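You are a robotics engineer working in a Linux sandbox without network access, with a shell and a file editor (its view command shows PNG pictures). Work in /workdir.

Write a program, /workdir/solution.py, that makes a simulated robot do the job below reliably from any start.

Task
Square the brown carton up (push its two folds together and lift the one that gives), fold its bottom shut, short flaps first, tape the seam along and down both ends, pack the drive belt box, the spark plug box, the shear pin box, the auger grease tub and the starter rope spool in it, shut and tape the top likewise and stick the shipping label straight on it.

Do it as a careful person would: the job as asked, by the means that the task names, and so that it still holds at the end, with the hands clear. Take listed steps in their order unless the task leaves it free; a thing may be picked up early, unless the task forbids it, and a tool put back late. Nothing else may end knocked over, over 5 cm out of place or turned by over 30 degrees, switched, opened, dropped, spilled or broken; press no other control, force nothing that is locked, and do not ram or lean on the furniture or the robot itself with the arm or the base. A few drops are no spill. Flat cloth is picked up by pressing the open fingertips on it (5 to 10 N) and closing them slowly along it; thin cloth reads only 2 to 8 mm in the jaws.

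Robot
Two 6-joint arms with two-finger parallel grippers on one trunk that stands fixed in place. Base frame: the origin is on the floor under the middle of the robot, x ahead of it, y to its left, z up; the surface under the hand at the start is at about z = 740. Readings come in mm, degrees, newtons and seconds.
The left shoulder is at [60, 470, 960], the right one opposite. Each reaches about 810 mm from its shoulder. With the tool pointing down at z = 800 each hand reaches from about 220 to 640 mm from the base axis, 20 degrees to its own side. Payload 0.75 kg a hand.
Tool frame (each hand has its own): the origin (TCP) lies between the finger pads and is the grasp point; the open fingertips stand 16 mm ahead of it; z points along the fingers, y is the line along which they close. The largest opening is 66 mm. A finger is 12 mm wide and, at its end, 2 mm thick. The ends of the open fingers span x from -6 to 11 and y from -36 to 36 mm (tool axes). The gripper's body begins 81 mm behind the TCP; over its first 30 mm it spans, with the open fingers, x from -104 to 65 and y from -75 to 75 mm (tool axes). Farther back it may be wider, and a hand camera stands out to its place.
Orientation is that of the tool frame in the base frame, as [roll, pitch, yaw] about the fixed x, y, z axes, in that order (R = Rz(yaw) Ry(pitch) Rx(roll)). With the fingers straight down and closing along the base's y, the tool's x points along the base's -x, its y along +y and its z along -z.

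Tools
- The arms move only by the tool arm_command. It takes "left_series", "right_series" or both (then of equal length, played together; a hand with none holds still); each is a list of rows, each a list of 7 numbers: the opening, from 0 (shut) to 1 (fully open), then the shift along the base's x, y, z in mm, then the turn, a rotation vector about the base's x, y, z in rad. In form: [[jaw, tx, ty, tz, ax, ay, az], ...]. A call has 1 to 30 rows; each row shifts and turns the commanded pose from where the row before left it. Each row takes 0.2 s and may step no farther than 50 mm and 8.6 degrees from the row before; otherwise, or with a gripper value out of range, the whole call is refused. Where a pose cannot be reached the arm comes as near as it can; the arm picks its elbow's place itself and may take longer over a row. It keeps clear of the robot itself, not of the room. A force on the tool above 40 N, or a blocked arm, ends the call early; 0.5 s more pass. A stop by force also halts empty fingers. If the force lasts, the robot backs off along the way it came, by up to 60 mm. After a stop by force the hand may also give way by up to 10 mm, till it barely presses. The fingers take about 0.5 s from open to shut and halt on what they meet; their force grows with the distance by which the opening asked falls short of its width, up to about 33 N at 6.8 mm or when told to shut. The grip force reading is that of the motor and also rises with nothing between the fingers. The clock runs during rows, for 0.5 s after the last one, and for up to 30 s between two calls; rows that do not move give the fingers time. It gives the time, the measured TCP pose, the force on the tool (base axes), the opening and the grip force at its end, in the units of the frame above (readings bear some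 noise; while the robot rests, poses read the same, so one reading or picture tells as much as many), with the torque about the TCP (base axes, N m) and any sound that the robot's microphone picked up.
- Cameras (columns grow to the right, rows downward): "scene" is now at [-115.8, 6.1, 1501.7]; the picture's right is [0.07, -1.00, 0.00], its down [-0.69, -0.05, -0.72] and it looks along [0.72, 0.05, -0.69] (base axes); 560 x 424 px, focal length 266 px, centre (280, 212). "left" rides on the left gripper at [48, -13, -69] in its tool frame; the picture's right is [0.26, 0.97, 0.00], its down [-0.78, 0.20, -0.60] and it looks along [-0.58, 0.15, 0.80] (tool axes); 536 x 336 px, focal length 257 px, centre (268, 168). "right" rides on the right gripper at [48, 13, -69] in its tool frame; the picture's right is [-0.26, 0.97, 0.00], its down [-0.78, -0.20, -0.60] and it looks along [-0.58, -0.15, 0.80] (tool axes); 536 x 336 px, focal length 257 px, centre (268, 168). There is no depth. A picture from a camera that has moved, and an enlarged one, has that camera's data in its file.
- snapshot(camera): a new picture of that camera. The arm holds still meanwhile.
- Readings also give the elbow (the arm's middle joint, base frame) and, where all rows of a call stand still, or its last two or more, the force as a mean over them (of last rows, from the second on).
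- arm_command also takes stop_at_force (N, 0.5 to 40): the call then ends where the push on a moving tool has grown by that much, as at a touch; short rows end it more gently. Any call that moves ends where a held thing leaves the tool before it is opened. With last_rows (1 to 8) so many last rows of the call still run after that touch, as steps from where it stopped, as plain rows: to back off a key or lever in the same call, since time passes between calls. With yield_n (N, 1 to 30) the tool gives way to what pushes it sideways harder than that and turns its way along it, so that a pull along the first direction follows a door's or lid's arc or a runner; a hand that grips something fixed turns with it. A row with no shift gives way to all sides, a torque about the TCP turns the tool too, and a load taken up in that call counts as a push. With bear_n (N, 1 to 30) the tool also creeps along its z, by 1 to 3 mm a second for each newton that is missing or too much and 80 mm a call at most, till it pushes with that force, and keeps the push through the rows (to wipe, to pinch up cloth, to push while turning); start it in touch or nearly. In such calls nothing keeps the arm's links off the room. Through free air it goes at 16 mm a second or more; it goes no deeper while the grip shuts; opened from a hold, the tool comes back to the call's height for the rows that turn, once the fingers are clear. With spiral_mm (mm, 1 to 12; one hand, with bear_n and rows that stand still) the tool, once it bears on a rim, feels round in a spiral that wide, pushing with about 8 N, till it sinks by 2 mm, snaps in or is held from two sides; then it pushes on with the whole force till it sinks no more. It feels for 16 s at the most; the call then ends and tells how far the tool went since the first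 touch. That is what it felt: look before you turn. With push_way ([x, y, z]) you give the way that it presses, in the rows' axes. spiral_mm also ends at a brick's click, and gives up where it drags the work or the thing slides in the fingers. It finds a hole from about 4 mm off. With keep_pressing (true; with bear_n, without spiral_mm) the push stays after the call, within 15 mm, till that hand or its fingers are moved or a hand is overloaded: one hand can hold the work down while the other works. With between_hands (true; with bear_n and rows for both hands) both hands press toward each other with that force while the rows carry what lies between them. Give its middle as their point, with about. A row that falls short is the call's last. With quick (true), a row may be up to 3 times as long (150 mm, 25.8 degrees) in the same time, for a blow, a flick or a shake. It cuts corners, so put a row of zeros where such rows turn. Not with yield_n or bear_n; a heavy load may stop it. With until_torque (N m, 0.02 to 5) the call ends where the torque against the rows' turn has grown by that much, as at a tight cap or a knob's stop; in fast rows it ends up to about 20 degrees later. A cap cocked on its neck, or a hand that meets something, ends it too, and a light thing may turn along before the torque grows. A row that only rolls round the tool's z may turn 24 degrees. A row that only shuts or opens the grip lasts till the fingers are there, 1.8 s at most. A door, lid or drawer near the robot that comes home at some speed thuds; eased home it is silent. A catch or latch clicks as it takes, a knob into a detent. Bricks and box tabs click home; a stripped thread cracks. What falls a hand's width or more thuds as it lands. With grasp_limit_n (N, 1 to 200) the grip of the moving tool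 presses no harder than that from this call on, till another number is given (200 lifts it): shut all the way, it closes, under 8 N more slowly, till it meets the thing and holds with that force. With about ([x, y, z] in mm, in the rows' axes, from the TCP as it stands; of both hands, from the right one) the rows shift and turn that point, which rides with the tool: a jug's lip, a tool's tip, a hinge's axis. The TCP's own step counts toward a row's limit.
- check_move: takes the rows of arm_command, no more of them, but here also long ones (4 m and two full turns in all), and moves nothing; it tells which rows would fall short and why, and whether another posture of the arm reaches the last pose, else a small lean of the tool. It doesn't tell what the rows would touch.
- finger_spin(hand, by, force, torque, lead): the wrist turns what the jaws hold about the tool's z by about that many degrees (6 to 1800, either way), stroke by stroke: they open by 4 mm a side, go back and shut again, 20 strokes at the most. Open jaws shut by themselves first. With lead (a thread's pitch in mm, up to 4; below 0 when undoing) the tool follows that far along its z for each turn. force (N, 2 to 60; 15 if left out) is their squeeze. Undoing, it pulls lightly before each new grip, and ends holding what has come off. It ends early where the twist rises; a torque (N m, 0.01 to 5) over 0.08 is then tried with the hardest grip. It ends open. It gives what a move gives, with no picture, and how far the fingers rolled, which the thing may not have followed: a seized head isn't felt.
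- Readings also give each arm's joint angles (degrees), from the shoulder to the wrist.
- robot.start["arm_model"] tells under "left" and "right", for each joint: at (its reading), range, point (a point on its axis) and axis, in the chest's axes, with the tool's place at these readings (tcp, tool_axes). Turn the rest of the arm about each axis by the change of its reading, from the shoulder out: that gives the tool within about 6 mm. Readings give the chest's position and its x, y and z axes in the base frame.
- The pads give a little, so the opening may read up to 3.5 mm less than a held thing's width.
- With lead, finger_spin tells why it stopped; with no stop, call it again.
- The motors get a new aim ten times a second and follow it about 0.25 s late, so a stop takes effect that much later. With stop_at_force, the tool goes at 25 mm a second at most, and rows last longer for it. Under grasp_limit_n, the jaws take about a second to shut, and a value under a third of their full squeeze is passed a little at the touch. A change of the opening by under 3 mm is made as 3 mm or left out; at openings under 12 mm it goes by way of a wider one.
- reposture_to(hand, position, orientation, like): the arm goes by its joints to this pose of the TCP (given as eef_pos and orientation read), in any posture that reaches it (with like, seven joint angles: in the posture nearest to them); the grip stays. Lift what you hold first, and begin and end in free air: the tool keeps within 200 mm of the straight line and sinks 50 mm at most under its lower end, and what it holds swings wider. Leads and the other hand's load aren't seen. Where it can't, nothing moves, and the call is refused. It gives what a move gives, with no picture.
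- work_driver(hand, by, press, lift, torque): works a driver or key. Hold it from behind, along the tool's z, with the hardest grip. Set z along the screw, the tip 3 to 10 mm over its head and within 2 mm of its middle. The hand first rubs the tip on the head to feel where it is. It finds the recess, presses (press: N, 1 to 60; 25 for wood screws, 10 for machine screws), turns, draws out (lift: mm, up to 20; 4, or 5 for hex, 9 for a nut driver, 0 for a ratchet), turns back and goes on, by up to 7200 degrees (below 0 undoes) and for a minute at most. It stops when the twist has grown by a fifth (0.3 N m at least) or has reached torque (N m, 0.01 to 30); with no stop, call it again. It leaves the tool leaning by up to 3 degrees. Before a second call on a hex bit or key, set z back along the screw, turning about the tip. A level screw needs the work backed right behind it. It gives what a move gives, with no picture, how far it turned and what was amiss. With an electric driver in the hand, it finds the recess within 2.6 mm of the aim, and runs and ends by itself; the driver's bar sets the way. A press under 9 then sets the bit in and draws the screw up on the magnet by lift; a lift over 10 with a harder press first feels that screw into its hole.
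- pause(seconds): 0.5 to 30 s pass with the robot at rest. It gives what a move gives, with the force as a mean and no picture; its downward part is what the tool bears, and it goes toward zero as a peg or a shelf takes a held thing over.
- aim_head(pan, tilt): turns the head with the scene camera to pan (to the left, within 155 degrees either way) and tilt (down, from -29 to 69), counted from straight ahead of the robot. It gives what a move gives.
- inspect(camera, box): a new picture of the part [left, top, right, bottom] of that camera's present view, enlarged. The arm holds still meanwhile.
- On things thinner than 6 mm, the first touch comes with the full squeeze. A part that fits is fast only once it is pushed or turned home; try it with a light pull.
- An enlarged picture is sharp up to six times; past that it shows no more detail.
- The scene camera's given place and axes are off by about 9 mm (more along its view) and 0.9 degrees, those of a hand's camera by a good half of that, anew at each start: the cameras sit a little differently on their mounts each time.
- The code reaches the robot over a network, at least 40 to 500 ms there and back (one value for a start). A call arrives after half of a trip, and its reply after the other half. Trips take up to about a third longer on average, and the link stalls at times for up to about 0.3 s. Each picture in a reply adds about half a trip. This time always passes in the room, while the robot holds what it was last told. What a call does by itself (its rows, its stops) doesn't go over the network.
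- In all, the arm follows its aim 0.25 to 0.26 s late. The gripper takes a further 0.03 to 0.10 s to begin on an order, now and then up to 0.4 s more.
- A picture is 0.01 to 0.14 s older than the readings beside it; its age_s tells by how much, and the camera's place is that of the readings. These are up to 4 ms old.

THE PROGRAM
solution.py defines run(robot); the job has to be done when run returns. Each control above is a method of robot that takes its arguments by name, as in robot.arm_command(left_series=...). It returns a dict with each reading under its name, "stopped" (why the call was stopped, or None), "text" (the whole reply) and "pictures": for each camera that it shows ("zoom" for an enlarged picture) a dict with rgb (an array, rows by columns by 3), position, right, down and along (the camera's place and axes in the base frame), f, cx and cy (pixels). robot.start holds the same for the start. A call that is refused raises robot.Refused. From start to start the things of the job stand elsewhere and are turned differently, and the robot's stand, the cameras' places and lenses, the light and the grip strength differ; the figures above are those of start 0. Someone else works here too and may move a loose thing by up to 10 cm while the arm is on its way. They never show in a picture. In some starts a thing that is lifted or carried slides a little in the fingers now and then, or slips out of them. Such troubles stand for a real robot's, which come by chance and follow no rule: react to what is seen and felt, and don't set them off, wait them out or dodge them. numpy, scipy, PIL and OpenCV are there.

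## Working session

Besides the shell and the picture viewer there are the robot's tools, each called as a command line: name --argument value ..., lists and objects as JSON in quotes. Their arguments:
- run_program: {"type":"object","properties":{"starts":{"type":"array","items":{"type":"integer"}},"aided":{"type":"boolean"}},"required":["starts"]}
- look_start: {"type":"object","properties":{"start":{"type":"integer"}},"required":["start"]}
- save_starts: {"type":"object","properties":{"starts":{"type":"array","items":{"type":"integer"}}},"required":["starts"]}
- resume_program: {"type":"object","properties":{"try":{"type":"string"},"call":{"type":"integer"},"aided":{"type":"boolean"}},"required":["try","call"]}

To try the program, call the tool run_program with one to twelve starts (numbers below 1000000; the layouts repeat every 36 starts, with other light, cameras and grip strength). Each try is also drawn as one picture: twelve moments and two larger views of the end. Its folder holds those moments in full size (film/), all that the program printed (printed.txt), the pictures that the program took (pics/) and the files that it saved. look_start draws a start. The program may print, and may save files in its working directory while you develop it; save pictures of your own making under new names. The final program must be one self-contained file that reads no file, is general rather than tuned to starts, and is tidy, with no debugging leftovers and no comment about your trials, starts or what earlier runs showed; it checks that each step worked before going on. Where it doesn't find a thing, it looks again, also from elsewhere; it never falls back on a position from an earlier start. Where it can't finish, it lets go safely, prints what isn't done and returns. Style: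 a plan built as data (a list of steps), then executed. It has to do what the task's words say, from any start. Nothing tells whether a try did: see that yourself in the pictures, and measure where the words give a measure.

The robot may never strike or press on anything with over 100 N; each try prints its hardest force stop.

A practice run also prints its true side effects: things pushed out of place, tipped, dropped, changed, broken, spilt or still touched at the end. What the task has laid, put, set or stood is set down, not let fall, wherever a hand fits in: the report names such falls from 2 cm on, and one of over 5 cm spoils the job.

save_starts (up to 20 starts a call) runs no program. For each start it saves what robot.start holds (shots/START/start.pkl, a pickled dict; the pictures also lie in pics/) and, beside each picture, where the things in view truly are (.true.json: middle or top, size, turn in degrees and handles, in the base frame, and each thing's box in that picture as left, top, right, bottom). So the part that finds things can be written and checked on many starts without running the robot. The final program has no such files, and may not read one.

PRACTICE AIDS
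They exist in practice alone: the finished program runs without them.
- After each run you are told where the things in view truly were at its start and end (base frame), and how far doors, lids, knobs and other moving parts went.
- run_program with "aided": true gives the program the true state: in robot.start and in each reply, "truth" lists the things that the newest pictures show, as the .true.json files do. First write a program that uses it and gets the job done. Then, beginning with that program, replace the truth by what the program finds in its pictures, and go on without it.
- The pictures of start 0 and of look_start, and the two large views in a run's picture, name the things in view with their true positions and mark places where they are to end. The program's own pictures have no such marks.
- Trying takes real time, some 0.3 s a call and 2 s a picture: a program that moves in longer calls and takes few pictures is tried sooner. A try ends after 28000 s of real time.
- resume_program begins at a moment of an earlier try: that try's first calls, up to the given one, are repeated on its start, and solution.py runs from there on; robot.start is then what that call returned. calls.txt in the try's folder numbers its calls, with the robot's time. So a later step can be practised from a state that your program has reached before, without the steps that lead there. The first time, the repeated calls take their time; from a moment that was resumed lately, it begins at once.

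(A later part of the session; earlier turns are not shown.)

run_program --starts '[18,25,26,15]' --aided true

```text
start 18: the program ran to its end; ended at 218 s after 117 calls; force stops 1, the hardest at 40 N; side effects: none; picture: runs/103_start18/film.png
truly, at the start (base frame, mm): brown carton middle [431.0, -11.0, 742.0], turned -82.0 degrees; drive belt box middle [271.0, 302.0, 753.0], turned 99.0 degrees; brown carton inside top [387.0, -18.0, 818.0], turned -82.0 degrees; spark plug box middle [483.0, 262.0, 752.0], turned -173.0 degrees; shear pin box middle [218.0, 47.0, 754.0], turned 82.0 degrees; auger grease tub middle [596.0, -55.0, 758.0], turned 33.0 degrees; starter rope spool middle [365.0, 240.0, 755.0], turned 125.0 degrees; shipping label middle [567.0, -380.0, 815.0], turned -88.0 degrees; brown carton back bottom flap middle [365.0, -172.0, 751.0], turned to 0.0 degrees (shut 90.0, open 0.0); brown carton back wall middle [453.0, -160.0, 751.0], turned to 178.0 degrees (shut 90.0, open 0.0); brown carton front bottom flap middle [343.0, -24.0, 742.0], turned to 0.0 degrees (shut 90.0, open 0.0); brown carton left bottom flap middle [342.0, 11.0, 748.0], turned to 0.0 degrees (shut 90.0, open 0.0); brown carton left wall middle [426.0, 23.0, 748.0], turned to 2.0 degrees (shut 90.0, open 0.0); brown carton back top flap middle [541.0, -147.0, 751.0], turned to 0.0 degrees (shut 90.0, open 0.0); brown carton front top flap middle [519.0, 2.0, 742.0], turned to 0.0 degrees (shut 90.0, open 0.0); brown carton left top flap middle [510.0, 36.0, 748.0], turned to 0.0 degrees (shut 90.0, open 0.0)
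truly, at the end (base frame, mm): drive belt box middle [271.0, 302.0, 753.0], turned 99.0 degrees; brown carton inside top [387.0, -18.0, 818.0], turned -82.0 degrees; spark plug box middle [483.0, 262.0, 752.0], turned -173.0 degrees; shear pin box middle [218.0, 47.0, 754.0], turned 82.0 degrees; auger grease tub middle [596.0, -55.0, 758.0], turned 33.0 degrees; starter rope spool middle [365.0, 240.0, 755.0], turned 125.0 degrees; shipping label middle [567.0, -380.0, 815.0], turned -88.0 degrees; red tape gun middle [461.0, -569.0, 769.0], turned 26.0 degrees; label feeder middle [593.0, -379.0, 777.0], turned -88.0 degrees
truly, parts that move: brown carton back bottom flap turns from 90 (shut) to 0 (open) degrees: 0 at the start, 0 to 0 on the way, 0 at the end; brown carton back wall turns from 90 (shut) to 0 (open) degrees: 178 at the start, 178 to 178 on the way, 178 at the end; brown carton front bottom flap turns from 90 (shut) to 0 (open) degrees: 0 at the start, 0 to 0 on the way, 0 at the end; brown carton left bottom flap turns from 90 (shut) to 0 (open) degrees: 0 at the start, 0 to 0 on the way, 0 at the end; brown carton left wall turns from 90 (shut) to 0 (open) degrees: 2 at the start, 2 to 2 on the way, 2 at the end; brown carton back top flap turns from 90 (shut) to 0 (open) degrees: 0 at the start, 0 to 0 on the way, 0 at the end; brown carton front top flap turns from 90 (shut) to 0 (open) degrees: 0 at the start, 0 to 0 on the way, 0 at the end; brown carton left top flap turns from 90 (shut) to 0 (open) degrees: 0 at the start, 0 to 0 on the way, 0 at the end
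FELL 0 ('375 -542 767 150', [0.06, 0.0, -1.0]) {'centre': [376.0, -542.0, 767.0], 'yaw': 152.0, 'tilt': 176, 'handles': [[450.0, -601.0, 761.0]]}
Trouble as I see that the tape gun lies ready: a move ended early: stopped in row 19 (right hand): the force on the tool passed its limit at 40 N (the readings are from after the stop); the commanded pose is now the measured one.
READY True ('452 -579 769 28', [0.0, 0.0, 1.0]) {'centre': [453.0, -578.0, 769.0], 'yaw': 27.0, 'tilt': 0, 'handles': [[377.0, -636.0, 769.0]]}
FELL 1 ('476 -466 769 146', [0.0, 0.0, 1.0]) {'centre': [475.0, -467.0, 769.0], 'yaw': 145.0, 'tilt': 0, 'handles': [[562.0, -506.0, 769.0]]}
CRASH in look over the bench File "solution.py", line 2178, in right_gun
    inward = vec(380, -520, TABLE) - gun.pose @ HANDLE_END
                                     ~~~~~~~~~^~~~~~~~~~~~
ValueError: matmul: Input operand 0 does not have enough dimensions (has 0, gufunc core with signature (n?,k),(k,m?)->(n?,m?) requires 1)

start 25: the program ran to its end; ended at 267 s after 153 calls; force stops 0; side effects: none; picture: runs/103_start25/film.png
truly, at the start (base frame, mm): drive belt box middle [506.0, 413.0, 753.0], turned -163.0 degrees; brown carton inside top [280.0, 125.0, 818.0], turned -64.0 degrees; spark plug box middle [354.0, 330.0, 752.0], turned -163.0 degrees; shear pin box middle [258.0, 322.0, 754.0], turned -16.0 degrees; auger grease tub middle [530.0, 243.0, 758.0], turned -173.0 degrees; starter rope spool middle [373.0, 468.0, 755.0], turned -52.0 degrees; shipping label middle [581.0, -237.0, 815.0], turned -72.0 degrees; brown carton back bottom flap middle [305.0, -29.0, 751.0], turned to 0.0 degrees (shut 90.0, open 0.0); brown carton back wall middle [385.0, 9.0, 751.0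], turned to 178.0 degrees (shut 90.0, open 0.0); brown carton front bottom flap middle [240.0, 106.0, 742.0], turned to 0.0 degrees (shut 90.0, open 0.0); brown carton left bottom flap middle [228.0, 139.0, 748.0], turned to 0.0 degrees (shut 90.0, open 0.0); brown carton left wall middle [305.0, 176.0, 748.0], turned to 2.0 degrees (shut 90.0, open 0.0); brown carton back top flap middle [465.0, 48.0, 751.0], turned to 0.0 degrees (shut 90.0, open 0.0); brown carton front top flap middle [400.0, 183.0, 742.0], turned to 0.0 degrees (shut 90.0, open 0.0); brown carton left top flap middle [381.0, 213.0, 748.0], turned to 0.0 degrees (shut 90.0, open 0.0); label feeder middle [605.0, -229.0, 777.0], turned -72.0 degrees
truly, at the end (base frame, mm): drive belt box middle [506.0, 413.0, 753.0], turned -163.0 degrees; brown carton inside top [280.0, 125.0, 818.0], turned -64.0 degrees; spark plug box middle [354.0, 330.0, 752.0], turned -163.0 degrees; shear pin box middle [258.0, 322.0, 754.0], turned -16.0 degrees; auger grease tub middle [530.0, 243.0, 758.0], turned -173.0 degrees; starter rope spool middle [373.0, 468.0, 755.0], turned -52.0 degrees; shipping label middle [581.0, -237.0, 815.0], turned -72.0 degrees; red tape gun middle [214.0, -545.0, 789.0], turned 96.0 degrees; brown carton left top flap middle [381.0, 213.0, 748.0], turned to 0.0 degrees (shut 90.0, open 0.0); brown carton left wall middle [305.0, 176.0, 748.0], turned to 2.0 degrees (shut 90.0, open 0.0); brown carton front top flap middle [400.0, 183.0, 742.0], turned to 0.0 degrees (shut 90.0, open 0.0); label feeder middle [605.0, -229.0, 777.0], turned -72.0 degrees; brown carton left bottom flap middle [228.0, 139.0, 748.0], turned to 0.0 degrees (shut 90.0, open 0.0)
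truly, parts that move: brown carton back bottom flap turns from 90 (shut) to 0 (open) degrees: 0 at the start, 0 to 0 on the way, 0 at the end; brown carton back wall turns from 90 (shut) to 0 (open) degrees: 178 at the start, 178 to 178 on the way, 178 at the end; brown carton front bottom flap turns from 90 (shut) to 0 (open) degrees: 0 at the start, 0 to 0 on the way, 0 at the end; brown carton left bottom flap turns from 90 (shut) to 0 (open) degrees: 0 at the start, 0 to 0 on the way, 0 at the end; brown carton left wall turns from 90 (shut) to 0 (open) degrees: 2 at the start, 2 to 2 on the way, 2 at the end; brown carton back top flap turns from 90 (shut) to 0 (open) degrees: 0 at the start, 0 to 0 on the way, 0 at the end; brown carton front top flap turns from 90 (shut) to 0 (open) degrees: 0 at the start, 0 to 0 on the way, 0 at the end; brown carton left top flap turns from 90 (shut) to 0 (open) degrees: 0 at the start, 0 to 0 on the way, 0 at the end
FELL 0 ('471 -441 769 160', [0.0, 0.0, 1.0]) {'centre': [469.0, -436.0, 769.0], 'yaw': 160.0, 'tilt': 0, 'handles': [[563.0, -452.0, 769.0]]}
READY True ('471 -441 769 160', [0.0, 0.0, 1.0]) {'centre': [469.0, -436.0, 769.0], 'yaw': 160.0, 'tilt': 0, 'handles': [[563.0, -452.0, 769.0]]}
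FELL 1 ('240 -544 789 85', [0.36, -0.93, 0.0]) {'centre': [232.0, -538.0, 789.0], 'yaw': 78.0, 'tilt': 90, 'handles': [[213.0, -629.0, 772.0]]}
Trouble as I see that the tape gun lies ready: the jaws have missed the handle.
Trouble as I see that the tape gun lies ready: the jaws have missed the handle.
READY False ('215 -566 767 105', [0.06, 0.0, -1.0]) {'centre': [214.0, -545.0, 789.0], 'yaw': 96.0, 'tilt': 90, 'handles': [[224.0, -638.0, 772.0]]}

start 26: the program ran to its end; ended at 1292 s after 832 calls; force stops 1, the hardest at 40 N; side effects: none; picture: runs/103_start26/film.png
truly, at the start (base frame, mm): brown carton middle [351.0, -41.0, 742.0], turned -92.0 degrees; drive belt box middle [525.0, 167.0, 753.0], turned -12.0 degrees; brown carton inside top [306.0, -40.0, 818.0], turned -92.0 degrees; spark plug box middle [422.0, 324.0, 752.0], turned -43.0 degrees; shear pin box middle [408.0, 175.0, 754.0], turned -139.0 degrees; auger grease tub middle [280.0, 129.0, 758.0], turned 131.0 degrees; starter rope spool middle [618.0, 287.0, 755.0], turned 146.0 degrees; shipping label middle [645.0, -336.0, 815.0], turned -121.0 degrees; brown carton front bottom flap middle [262.0, -39.0, 742.0], turned to 0.0 degrees (shut 90.0, open 0.0); brown carton left bottom flap middle [267.0, -4.0, 748.0], turned to 0.0 degrees (shut 90.0, open 0.0); brown carton back bottom flap middle [258.0, -189.0, 751.0], turned to 0.0 degrees (shut 90.0, open 0.0); brown carton left wall middle [352.0, -6.0, 748.0], turned to 2.0 degrees (shut 90.0, open 0.0); brown carton back wall middle [347.0, -191.0, 751.0], turned to 178.0 degrees (shut 90.0, open 0.0); brown carton left top flap middle [437.0, -9.0, 748.0], turned to 0.0 degrees (shut 90.0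, open 0.0); brown carton front top flap middle [440.0, -44.0, 742.0], turned to 0.0 degrees (shut 90.0, open 0.0); brown carton back top flap middle [436.0, -194.0, 751.0], turned to 0.0 degrees (shut 90.0, open 0.0)
truly, at the end (base frame, mm): drive belt box middle [525.0, 167.0, 753.0], turned -12.0 degrees; brown carton inside top [316.0, 5.0, 819.0], turned -95.0 degrees; spark plug box middle [422.0, 324.0, 752.0], turned -43.0 degrees; shear pin box middle [408.0, 175.0, 754.0], turned -139.0 degrees; auger grease tub middle [280.0, 142.0, 758.0], turned 124.0 degrees; starter rope spool middle [618.0, 287.0, 755.0], turned 146.0 degrees; shipping label middle [645.0, -336.0, 815.0], turned -121.0 degrees; red tape gun middle [234.0, -607.0, 767.0], turned 85.0 degrees; brown carton right top flap middle [430.0, -190.0, 744.0], turned to 0.2 degrees (shut 90.0, open 0.0); brown carton back wall middle [349.0, -148.0, 751.0], turned to 178.0 degrees (shut 90.0, open 0.0); brown carton back top flap middle [437.0, -155.0, 751.0], turned to 0.0 degrees (shut 90.0, open 0.0); label feeder middle [667.0, -350.0, 777.0], turned -121.0 degrees; brown carton back bottom flap middle [260.0, -140.0, 751.0], turned to 0.1 degrees (shut 90.0, open 0.0)
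truly, parts that move: brown carton front bottom flap turns from 90 (shut) to 0 (open) degrees: 0 at the start, 0 to 0 on the way, -0 at the end; brown carton left bottom flap turns from 90 (shut) to 0 (open) degrees: 0 at the start, 0 to 0.1 on the way, 0.1 at the end; brown carton back bottom flap turns from 90 (shut) to 0 (open) degrees: 0 at the start, 0 to 0.1 on the way, 0.1 at the end; brown carton left wall turns from 90 (shut) to 0 (open) degrees: 2 at the start, 2 to 2 on the way, 2 at the end; brown carton back wall turns from 90 (shut) to 0 (open) degrees: 178 at the start, 178 to 178 on the way, 178 at the end; brown carton left top flap turns from 90 (shut) to 0 (open) degrees: 0 at the start, 0 to 0.1 on the way, 0.1 at the end; brown carton front top flap turns from 90 (shut) to 0 (open) degrees: 0 at the start, 0 to 0.3 on the way, 0.3 at the end; brown carton back top flap turns from 90 (shut) to 0 (open) degrees: 0 at the start, 0 to 0 on the way, 0 at the end
FELL 0 ('368 -550 767 142', [0.06, 0.0, -1.0]) {'centre': [368.0, -550.0, 767.0], 'yaw': 142.0, 'tilt': 176, 'handles': [[430.0, -621.0, 761.0]]}
Trouble as I see that the tape gun lies ready: a move ended early: stopped in row 19 (right hand): the force on the tool passed its limit at 40 N (the readings are from after the stop); the commanded pose is now the measured one.
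READY True ('459 -466 769 18', [0.0, 0.0, 1.0]) {'centre': [457.0, -467.0, 769.0], 'yaw': 19.0, 'tilt': 0, 'handles': [[375.0, -514.0, 769.0]]}
FELL 1 ('470 -541 769 124', [0.0, 0.0, 1.0]) {'centre': [467.0, -544.0, 769.0], 'yaw': 125.0, 'tilt': 0, 'handles': [[535.0, -611.0, 769.0]]}
READY True ('470 -541 769 124', [0.0, 0.0, 1.0]) {'centre': [467.0, -544.0, 769.0], 'yaw': 125.0, 'tilt': 0, 'handles': [[535.0, -611.0, 769.0]]}
Trouble as I draw back: the tape gun is not to be seen.
FELL 2 None {'centre': [234.0, -607.0, 767.0], 'yaw': 85.0, 'tilt': 174, 'handles': [[209.0, -698.0, 758.0]]}
Trouble as I see that the tape gun lies ready: the tape gun is not to be seen.
Trouble as I draw back: the tape gun is not to be seen.
Trouble as I see that the tape gun lies ready: the tape gun is not to be seen.
Trouble as I draw back: the tape gun is not to be seen.
Trouble as I see that the tape gun lies ready: the tape gun is not to be seen.
Trouble as I draw back: the tape gun is not to be seen.
Trouble as I see that the tape gun lies ready: the tape gun is not to be seen.
Trouble as I draw back: the tape gun is not to be seen.
Trouble as I see that the tape gun lies ready: the tape gun is not to be seen.
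Trouble as I draw back: the tape gun is not to be seen.
Trouble as I see that the tape gun lies ready: the tape gun is not to be seen.
Trouble as I draw back: the tape gun is not to be seen.
Trouble as I see that the tape gun lies ready: the tape gun is not to be seen.
Trouble as I draw back: the tape gun is not to be seen.
READY False None {'centre': [234.0, -607.0, 767.0], 'yaw': 85.0, 'tilt': 174, 'handles': [[209.0, -698.0, 758.0]]}

start 15: the program ran to its end; ended at 359 s after 205 calls; force stops 1, the hardest at 40 N; side effects: none; picture: runs/103_start15/film.png
truly, at the start (base frame, mm): brown carton middle [380.0, -81.0, 742.0], turned -105.0 degrees; drive belt box middle [580.0, -104.0, 753.0], turned 99.0 degrees; brown carton inside top [337.0, -69.0, 818.0], turned -105.0 degrees; spark plug box middle [290.0, 197.0, 752.0], turned -141.0 degrees; shear pin box middle [264.0, 106.0, 754.0], turned -53.0 degrees; auger grease tub middle [417.0, 126.0, 758.0], turned 57.0 degrees; starter rope spool middle [516.0, 88.0, 755.0], turned 66.0 degrees; shipping label middle [587.0, -446.0, 815.0], turned -110.0 degrees; brown carton back wall middle [341.0, -226.0, 751.0], turned to 178.0 degrees (shut 90.0, open 0.0); brown carton back top flap middle [427.0, -248.0, 751.0], turned to 0.0 degrees (shut 90.0, open 0.0); brown carton back bottom flap middle [255.0, -203.0, 751.0], turned to 0.0 degrees (shut 90.0, open 0.0); brown carton front top flap middle [466.0, -103.0, 742.0], turned to 0.0 degrees (shut 90.0, open 0.0); brown carton left wall middle [389.0, -47.0, 748.0], turned to 2.0 degrees (shut 90.0, open 0.0); red tape gun middle [365.0, -426.0, 769.0], turned 9.0 degrees; brown carton left bottom flap middle [307.0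, -25.0, 748.0], turned to 0.0 degrees (shut 90.0, open 0.0); brown carton front bottom flap middle [294.0, -58.0, 742.0], turned to 0.0 degrees (shut 90.0, open 0.0)
truly, at the end (base frame, mm): brown carton middle [383.0, -76.0, 742.0], turned -110.0 degrees; drive belt box middle [580.0, -104.0, 753.0], turned 99.0 degrees; brown carton inside top [341.0, -61.0, 818.0], turned -110.0 degrees; spark plug box middle [290.0, 197.0, 752.0], turned -141.0 degrees; shear pin box middle [264.0, 106.0, 754.0], turned -53.0 degrees; auger grease tub middle [417.0, 126.0, 758.0], turned 57.0 degrees; starter rope spool middle [516.0, 88.0, 755.0], turned 66.0 degrees; shipping label middle [587.0, -446.0, 815.0], turned -110.0 degrees; red tape gun middle [456.0, -570.0, 769.0], turned -7.0 degrees; label feeder middle [611.0, -455.0, 777.0], turned -110.0 degrees; brown carton back top flap middle [415.0, -247.0, 751.0], turned to 0.5 degrees (shut 90.0, open 0.0); brown carton back wall middle [332.0, -217.0, 751.0], turned to 178.0 degrees (shut 90.0, open 0.0); brown carton back bottom flap middle [249.0, -186.0, 751.0], turned to 0.0 degrees (shut 90.0, open 0.0)
truly, parts that move: brown carton back wall turns from 90 (shut) to 0 (open) degrees: 178 at the start, 178 to 178 on the way, 178 at the end; brown carton back top flap turns from 90 (shut) to 0 (open) degrees: 0 at the start, 0 to 0.5 on the way, 0.5 at the end; brown carton back bottom flap turns from 90 (shut) to 0 (open) degrees: 0 at the start, 0 to 0 on the way, 0 at the end; brown carton front top flap turns from 90 (shut) to 0 (open) degrees: 0 at the start, 0 to 0 on the way, 0 at the end; brown carton left wall turns from 90 (shut) to 0 (open) degrees: 2 at the start, 2 to 2 on the way, 2 at the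 end; brown carton left bottom flap turns from 90 (shut) to 0 (open) degrees: 0 at the start, 0 to 0 on the way, 0 at the end; brown carton front bottom flap turns from 90 (shut) to 0 (open) degrees: 0 at the start, 0 to 0 on the way, 0 at the end; brown carton right bottom flap turns from 90 (shut) to 0 (open) degrees: -0 at the start, -0 to -0 on the way, -0 at the end
FELL 0 ('391 -526 789 -168', [0.36, -0.93, 0.0]) {'centre': [393.0, -526.0, 789.0], 'yaw': -171.0, 'tilt': 90, 'handles': [[485.0, -511.0, 772.0]]}
Trouble as I see that the tape gun lies ready: the jaws have missed the handle.
Trouble as I see that the tape gun lies ready: the jaws have missed the handle.
READY True ('372 -470 769 170', [0.0, 0.0, 1.0]) {'centre': [373.0, -470.0, 769.0], 'yaw': 172.0, 'tilt': 0, 'handles': [[468.0, -467.0, 769.0]]}
FELL 1 ('595 -730 767 -166', [0.06, 0.0, -1.0]) {'centre': [602.0, -730.0, 767.0], 'yaw': -167.0, 'tilt': 176, 'handles': [[697.0, -725.0, 761.0]]}
Trouble as I see that the tape gun lies ready: a move ended early: stopped in row 19 (right hand): the force on the tool passed its limit at 40 N (the readings are from after the stop); the commanded pose is now the measured one.
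READY True ('444 -573 769 -8', [0.0, 0.0, 1.0]) {'centre': [449.0, -571.0, 769.0], 'yaw': -7.0, 'tilt': 0, 'handles': [[355.0, -577.0, 769.0]]}
Trouble as I take the tape gun: a move ended early: stopped in row 26 (right hand): the held thing left the tool; the commanded pose is now the measured one.
CRASH in look over the bench File "solution.py", line 2178, in right_gun
    inward = vec(380, -520, TABLE) - gun.pose @ HANDLE_END
                                     ~~~~~~~~~^~~~~~~~~~~~
ValueError: matmul: Input operand 0 does not have enough dimensions (has 0, gufunc core with signature (n?,k),(k,m?)->(n?,m?) requires 1)
```

```bash
cd /workdir; F='s/ || .*//'; G='find_carton\|find #.* \(drive\|spark\|shear\|auger\|starter\|label\)'; echo === 18; sed -n '/FELL 0/,/CRASH/p' runs/103_start18/log.txt | sed "$F" | cut -c1-150 | grep -v "$G" | sed -n '1,18p;38,62p'; echo === 15;  sed -n '/FELL 0/,/READY/p' runs/103_start15/log.txt | sed "$F" | cut -c1-150 | grep -v "$G" | head -64; echo === 25;  sed -n '/FELL 1/,/READY/p' runs/103_start25/log.txt | sed "$F" | cut -c1-150 | grep -v "$G" | head -12
```

```text
=== 18
PRINT FELL 0 ('375 -542 767 150', [0.06, 0.0, -1.0]) {'centre': [376.0, -542.0, 767.0], 'yaw': 152.0, 'tilt': 176, 'handles': [[450.0, -601.0, 761.0]]
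   find #63 0.6s  q 0.89 tape gun 228 -518 776 151 err -47 -87 9 -1 
>> lay_gun_down ('376 -543 767 151', [0.06, 0.0, -1.0]) {'centre': [376.0, -542.0, 767.0], 'yaw': 152.0, 'tilt': 176, 'handles': [[450.0, -601.0, 761.
  #64 |r 477 -618 811 e 1 0 -2 F -4 1 0 w56
  #65 |r 476 -617 742 e -1 0 -1 F 1 -1 2 w56 
  #66 |r 477 -616 741 e 1 1 -1 F 3 0 6 w22 
  #69 |r 234 -485 1076 e 1 -2 2 F -3 0 -7 w22 
  #71 |r 648 -499 1087 e -1 -2 -1 F -10 1 -8 w22 
  #72 |r 434 -602 919 e 1 0 5 F 6 -2 -1 w22 
   !! clock: 138.2 stopped in row 19 (right hand): the force on the tool passed its limit at 40 N (the readings are from after the stop); the commande
  #73 |r 363 -641 767 e 7 -1 12 F 2 -1 7 w22 
  #74 |r 365 -642 769 e 2 0 1 F -2 1 -3 w56 
PRINT Trouble as I see that the tape gun lies ready: a move ended early: stopped in row 19 (right hand): the force on the tool passed its limit at 40 
  #75 |r 361 -640 855 e -3 1 -4 F 0 0 -3 w56 
  #76 |r 357 -444 1024 e 0 0 -1 F 0 0 -3 w56
   find #80 0.4s  q -1.00 -0.59 0.87 tape gun 601 -557 769 28 err -2 2 0 1 
PRINT READY True ('452 -579 769 28', [0.0, 0.0, 1.0]) {'centre': [453.0, -578.0, 769.0], 'yaw': 27.0, 'tilt': 0, 'handles': [[377.0, -636.0, 769.0]]}
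   find #81 0.1s  q 0.94 tape gun 601 -557 769 28 err -1 2 0 1 
  #105 |r 590 -521 753 e 1 1 0 F -8 0 1 w56 
  #106 |r 588 -523 751 e -1 0 -2 F 5 0 -1 w56 
  #107 |r 588 -522 753 e 0 0 0 F 6 0 -3 w56 
  #108 |r 588 -522 754 e 0 0 1 F 3 -1 1 w22 
  #111 |r 362 -365 1086 e 2 1 3 F -4 -1 -8 w22
  #113 |r 649 -500 1087 e -1 -4 -1 F -10 1 -9 w22
  #114 |r 435 -600 918 e 2 2 5 F 6 -2 -2 w22 
  #115 |r 356 -639 752 e 0 1 -3 F -4 2 9 w22 
  #116 |r 354 -639 749 e -2 0 -3 F -2 1 1 w56 
  #117 |r 355 -641 826 e 0 -1 1 F 0 0 -4 w56 
Traceback (most recent call last):
  File "solution.py", line 2656, in run
    if 'experiment' in globals(): experiment(job)
                                  ~~~~~~~~~~^^^^^
  File "solution.py", line 2688, in experiment
    ok = carry_out(job, ready)
  File "solution.py", line 2483, in carry_out
    if not attempt(step.title, step.do, job, *step.arguments):
           ~~~~~~~^^^^^^^^^^^^^^^^^^^^^^^^^^^^^^^^^^^^^^^^^^^
  File "solution.py", line 2471, in attempt
    action(*arguments)
    ~~~~~~^^^^^^^^^^^^
  File "solution.py", line 2178, in right_gun
    inward = vec(380, -520, TABLE) - gun.pose @ HANDLE_END
                                     ~~~~~~~~~^~~~~~~~~~~~
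=== 15
PRINT FELL 0 ('391 -526 789 -168', [0.36, -0.93, 0.0]) {'centre': [393.0, -526.0, 789.0], 'yaw': -171.0, 'tilt': 90, 'handles': [[485.0, -511.0, 772.0
   find #63 0.3s  q 0.73 tape gun 279 -547 888 -169 err 34 -48 99 2 
>> tip_gun_over ('390 -525 789 -169', [0.36, -0.93, 0.0]) {'centre': [393.0, -526.0, 789.0], 'yaw': -171.0, 'tilt': 90, 'handles': [[485.0, -511.0, 77
  #64 |r 476 -487 831 e 1 2 0 F -6 -1 0 w60
  #65 |r 460 -518 763 e -1 -1 -1 F 2 0 2 w60 
  #66 |r 460 -519 762 e 0 -1 -1 F 4 2 11 w38 
  #67 |r 459 -519 762 e 0 0 0 F -2 0 0 w50 
PRINT Trouble as I see that the tape gun lies ready: the jaws have missed the handle.
  #68 |r 468 -500 848 e 0 2 0 F 0 0 -3 w50 
  #69 |r 358 -446 1022 e 1 -2 -2 F 5 0 2 w50
   find #73 0.7s  q 0.19 -0.47 0.73 tape gun 278 -543 888 -170 err 34 -44 99 0 
   find #74 0.3s  q 0.74 tape gun 278 -545 888 -169 err 34 -45 99 1 
>> tip_gun_over ('389 -524 789 -169', [0.36, -0.93, 0.0]) {'centre': [392.0, -525.0, 789.0], 'yaw': -170.0, 'tilt': 90, 'handles': [[484.0, -508.0, 77
  #75 |r 472 -485 835 e -2 2 3 F -5 -1 0 w60
  #76 |r 475 -488 832 e 1 -1 0 F -6 -1 0 w60 
  #77 |r 458 -517 764 e -1 -1 0 F 1 0 2 w60 
  #78 |r 459 -515 763 e 0 1 -1 F -1 -1 0 w60 
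  #79 |r 462 -516 765 e 2 -1 1 F -3 0 -2 w60 
  #80 |r 459 -514 764 e 0 1 0 F 6 0 -2 w60 
  #81 |r 459 -515 764 e -1 0 0 F 2 -1 0 w39 
  #82 |r 458 -515 763 e 0 0 0 F 6 1 -3 w50 
PRINT Trouble as I see that the tape gun lies ready: the jaws have missed the handle.
  #83 |r 467 -498 848 e 1 0 -1 F 0 0 -3 w50 
  #84 |r 357 -445 1023 e 1 -1 -2 F 5 1 1 w50
   find #90 0.7s  q 0.19 -0.47 0.72 tape gun 277 -545 888 -168 err 34 -42 99 0 
   find #91 0.3s  q 0.72 tape gun 278 -548 888 -167 err 35 -45 99 1 
>> tip_gun_over ('388 -522 789 -167', [0.36, -0.93, 0.0]) {'centre': [392.0, -523.0, 789.0], 'yaw': -168.0, 'tilt': 90, 'handles': [[483.0, -504.0, 77
  #92 |r 479 -520 837 e -1 2 5 F -7 1 0 w60
  #93 |r 481 -521 831 e 1 1 -1 F -7 1 1 w60 
  #94 |r 456 -502 763 e 0 -1 -1 F 1 -1 2 w60
  #95 |r 455 -501 761 e -1 1 -1 F 7 -2 12 w38 
  #96 |r 450 -479 767 e 0 -1 0 F -5 -2 0 w35 
  #97 |r 450 -479 766 e 0 0 -1 F -5 -2 0 w60 
  #98 |r 458 -454 875 e 1 1 1 F 0 -1 -3 w60 
  #99 |r 356 -532 893 e 0 -1 0 F 5 -1 -1 w0
  #100 |r 356 -529 849 e 0 1 1 F 1 -1 3 w0 
  #101 |r 352 -528 844 e -4 1 -5 F 1 0 2 w0 
  #102 |r 293 -531 844 e -3 0 -4 F 5 -2 -2 w0 
  #103 |r 297 -532 893 e 0 -2 -1 F 1 0 -4 w0 
  #104 |r 357 -444 1025 e 0 0 0 F -4 0 -3 w0 
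   find #105 0.3s  q 0.91 tape gun 241 -396 769 170 err 1 4 0 -2 
PRINT READY True ('372 -470 769 170', [0.0, 0.0, 1.0]) {'centre': [373.0, -470.0, 769.0], 'yaw': 172.0, 'tilt': 0, 'handles': [[468.0, -467.0, 769.0]]
=== 25
PRINT FELL 1 ('240 -544 789 85', [0.36, -0.93, 0.0]) {'centre': [232.0, -538.0, 789.0], 'yaw': 78.0, 'tilt': 90, 'handles': [[213.0, -629.0, 772.0]]}
   find #85 0.5s  q 0.81 tape gun 257 -433 888 78 err -53 -23 99 0 
>> tip_gun_over ('234 -543 789 78', [0.36, -0.93, 0.0]) {'centre': [232.0, -538.0, 789.0], 'yaw': 78.0, 'tilt': 90, 'handles': [[213.0, -629.0, 772.0]
  #86 |r 238 -509 894 e 0 0 1 F 5 0 0 w0 
  #87 |r 237 -510 848 e -1 0 0 F 0 1 3 w0 
  #88 |r 236 -510 847 e -1 0 -1 F 0 0 2 w0 
  #89 |r 289 -481 846 e -1 -1 -2 F -4 -1 0 w0
  #90 |r 291 -479 891 e 1 0 -2 F 0 1 -3 w0 
  #91 |r 358 -444 1025 e 1 0 1 F 0 0 -3 w0
   find #92 0.5s  q 0.80 tape gun 251 -432 888 80 err -53 -25 99 0 
   find #93 0.5s  q 0.80 tape gun 253 -433 888 79 err -51 -25 99 -1 
>> tip_gun_over ('232 -544 789 79', [0.36, -0.93, 0.0]) {'centre': [230.0, -538.0, 789.0], 'yaw': 80.0, 'tilt': 90, 'handles': [[214.0, -630.0, 772.0]
```

```bash
cd /workdir; ls; wc -l s2/*.py; cat mk.sh; cat x_fall.py
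```

```text
_e.py
_t.py
_u.py
b.sh
cal0.py
cal1.py
cal2.py
cal3.py
cal4.py
dbg.py
dbgp.py
ed.py
final_097.py
final_100.py
fr.py
fr2.py
fr3.py
gt.py
gv.py
gv2.py
gv3.py
jh.py
lay.py
lg.sh
lk.py
lt.py
mfall.py
mk.sh
mock.py
mock2.py
mockall.sh
mont.py
old
ortho.py
p_fall.py
p_fall2.py
p_fall3.py
p_fall4.py
p_fall5.py
pics
pv.py
rep.py
rs.py
runs
s2
s2_bak_084
s2_bak_087
s2_bak_089
s2_bak_095
s2_bak_096
s2_bak_097
s2_bak_100
s2_bak_1400
sc1.py
scan2.py
scan3.py
scan4.py
scan5.py
scan6.py
scan7.py
scan_fin.py
scan_label.py
scan_start.py
scan_tape.py
scanp.py
sh.py
shots
show.sh
showm.sh
solution.py
src
st.py
st2.py
stand.py
start0
sv.py
t1.py
t10.py
t11.py
t2.py
t3.py
t4.py
t5.py
t6.py
t7.py
t8.py
t9.py
t_cal.py
t_goods.py
tb.py
tq.py
tq2.py
truth
tz.py
v
vw.py
x_crease.py
x_drag.py
x_fall.py
x_far.py
x_gun.py
x_label.py
x_look.py
x_probe.py
x_sq.py
x_time.py
   275 s2/a_kin.py
   295 s2/b_rig.py
   423 s2/c_sight.py
   219 s2/d_things.py
    80 s2/e_eyes.py
   225 s2/f_find.py
   890 s2/g_job.py
    91 s2/h_plan.py
   167 s2/z_dev.py
  2665 total
#!/bin/bash
# [R=run dir prefix] mk.sh "dict(...)" : development build;  mk.sh final
cd /workdir
if [ "$1" = final ]; then cat s2/[a-h]_*.py > solution.py; else
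{ cat s2/[a-h]_*.py; echo; echo "OPT = ${1:-dict()}"; cat s2/z_dev.py; [ -n "$X" ] && cat $X
if [ -n "$R" ]; then python3 -c "
import base64,zlib,glob
print('STATES =',repr(base64.b64encode(zlib.compress(open(glob.glob('runs/$R*/states.pkl')[0],'rb').read()))))"; fi; } > ${O:-solution.py}; fi
python3 -c "import ast;ast.parse(open('${O:-solution.py}').read())"
def experiment(job):
    rng = np.random.default_rng(int(abs(job.gun.pose.p[0]) * 1000) % 1000 + OPT.get('seed', 0))
    ready = next(s for s in PLAN if s.do is Job.right_gun); take = next(s for s in PLAN if s.title == 'take the tape gun')._replace(relies_on=(ready,))
    back = next(s for s in PLAN if s.title == 'put the tape gun back')
    def truth():
        t = job.rig.T.get('red tape gun'); return {k: t[k] for k in t if k in ('centre', 'yaw', 'tilt', 'handles')}
    def est():
        P = job.gun.pose; return P and (I([*(P @ vec(-141.5, 50.5, 0)), P.yaw]), np.round(P.R[2], 2).tolist())
    for name in ('tip_gun_over', 'lay_gun_down'):
        def wrapper(s, m=getattr(Job, name), name=name):
            log('>>', name, est(), truth()); m(s)
        setattr(Job, name, wrapper)
    for k in range(OPT['cycles']):
        if not carry_out(job, take): print('TAKE FAILED'); return
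        if k % 3:
            q = HOME + rng.uniform(-1, 1, 6) * vec(12, 8, 8, 25, 15, 100)
            with suppress(Stuck): job.rig.travel({'right': q}, job.obstacles())
        job.rig.grip({'right': 30}); job.rig.wait(1.5); job.rig.grip({'right': 0})
        attempt('draw back', job.recover)
        print('FELL', k, est(), truth())
        ok = carry_out(job, ready)
        print('READY', ok, est(), truth())
        if not ok: return
    print('BACK', carry_out(job, back), est(), truth())
```

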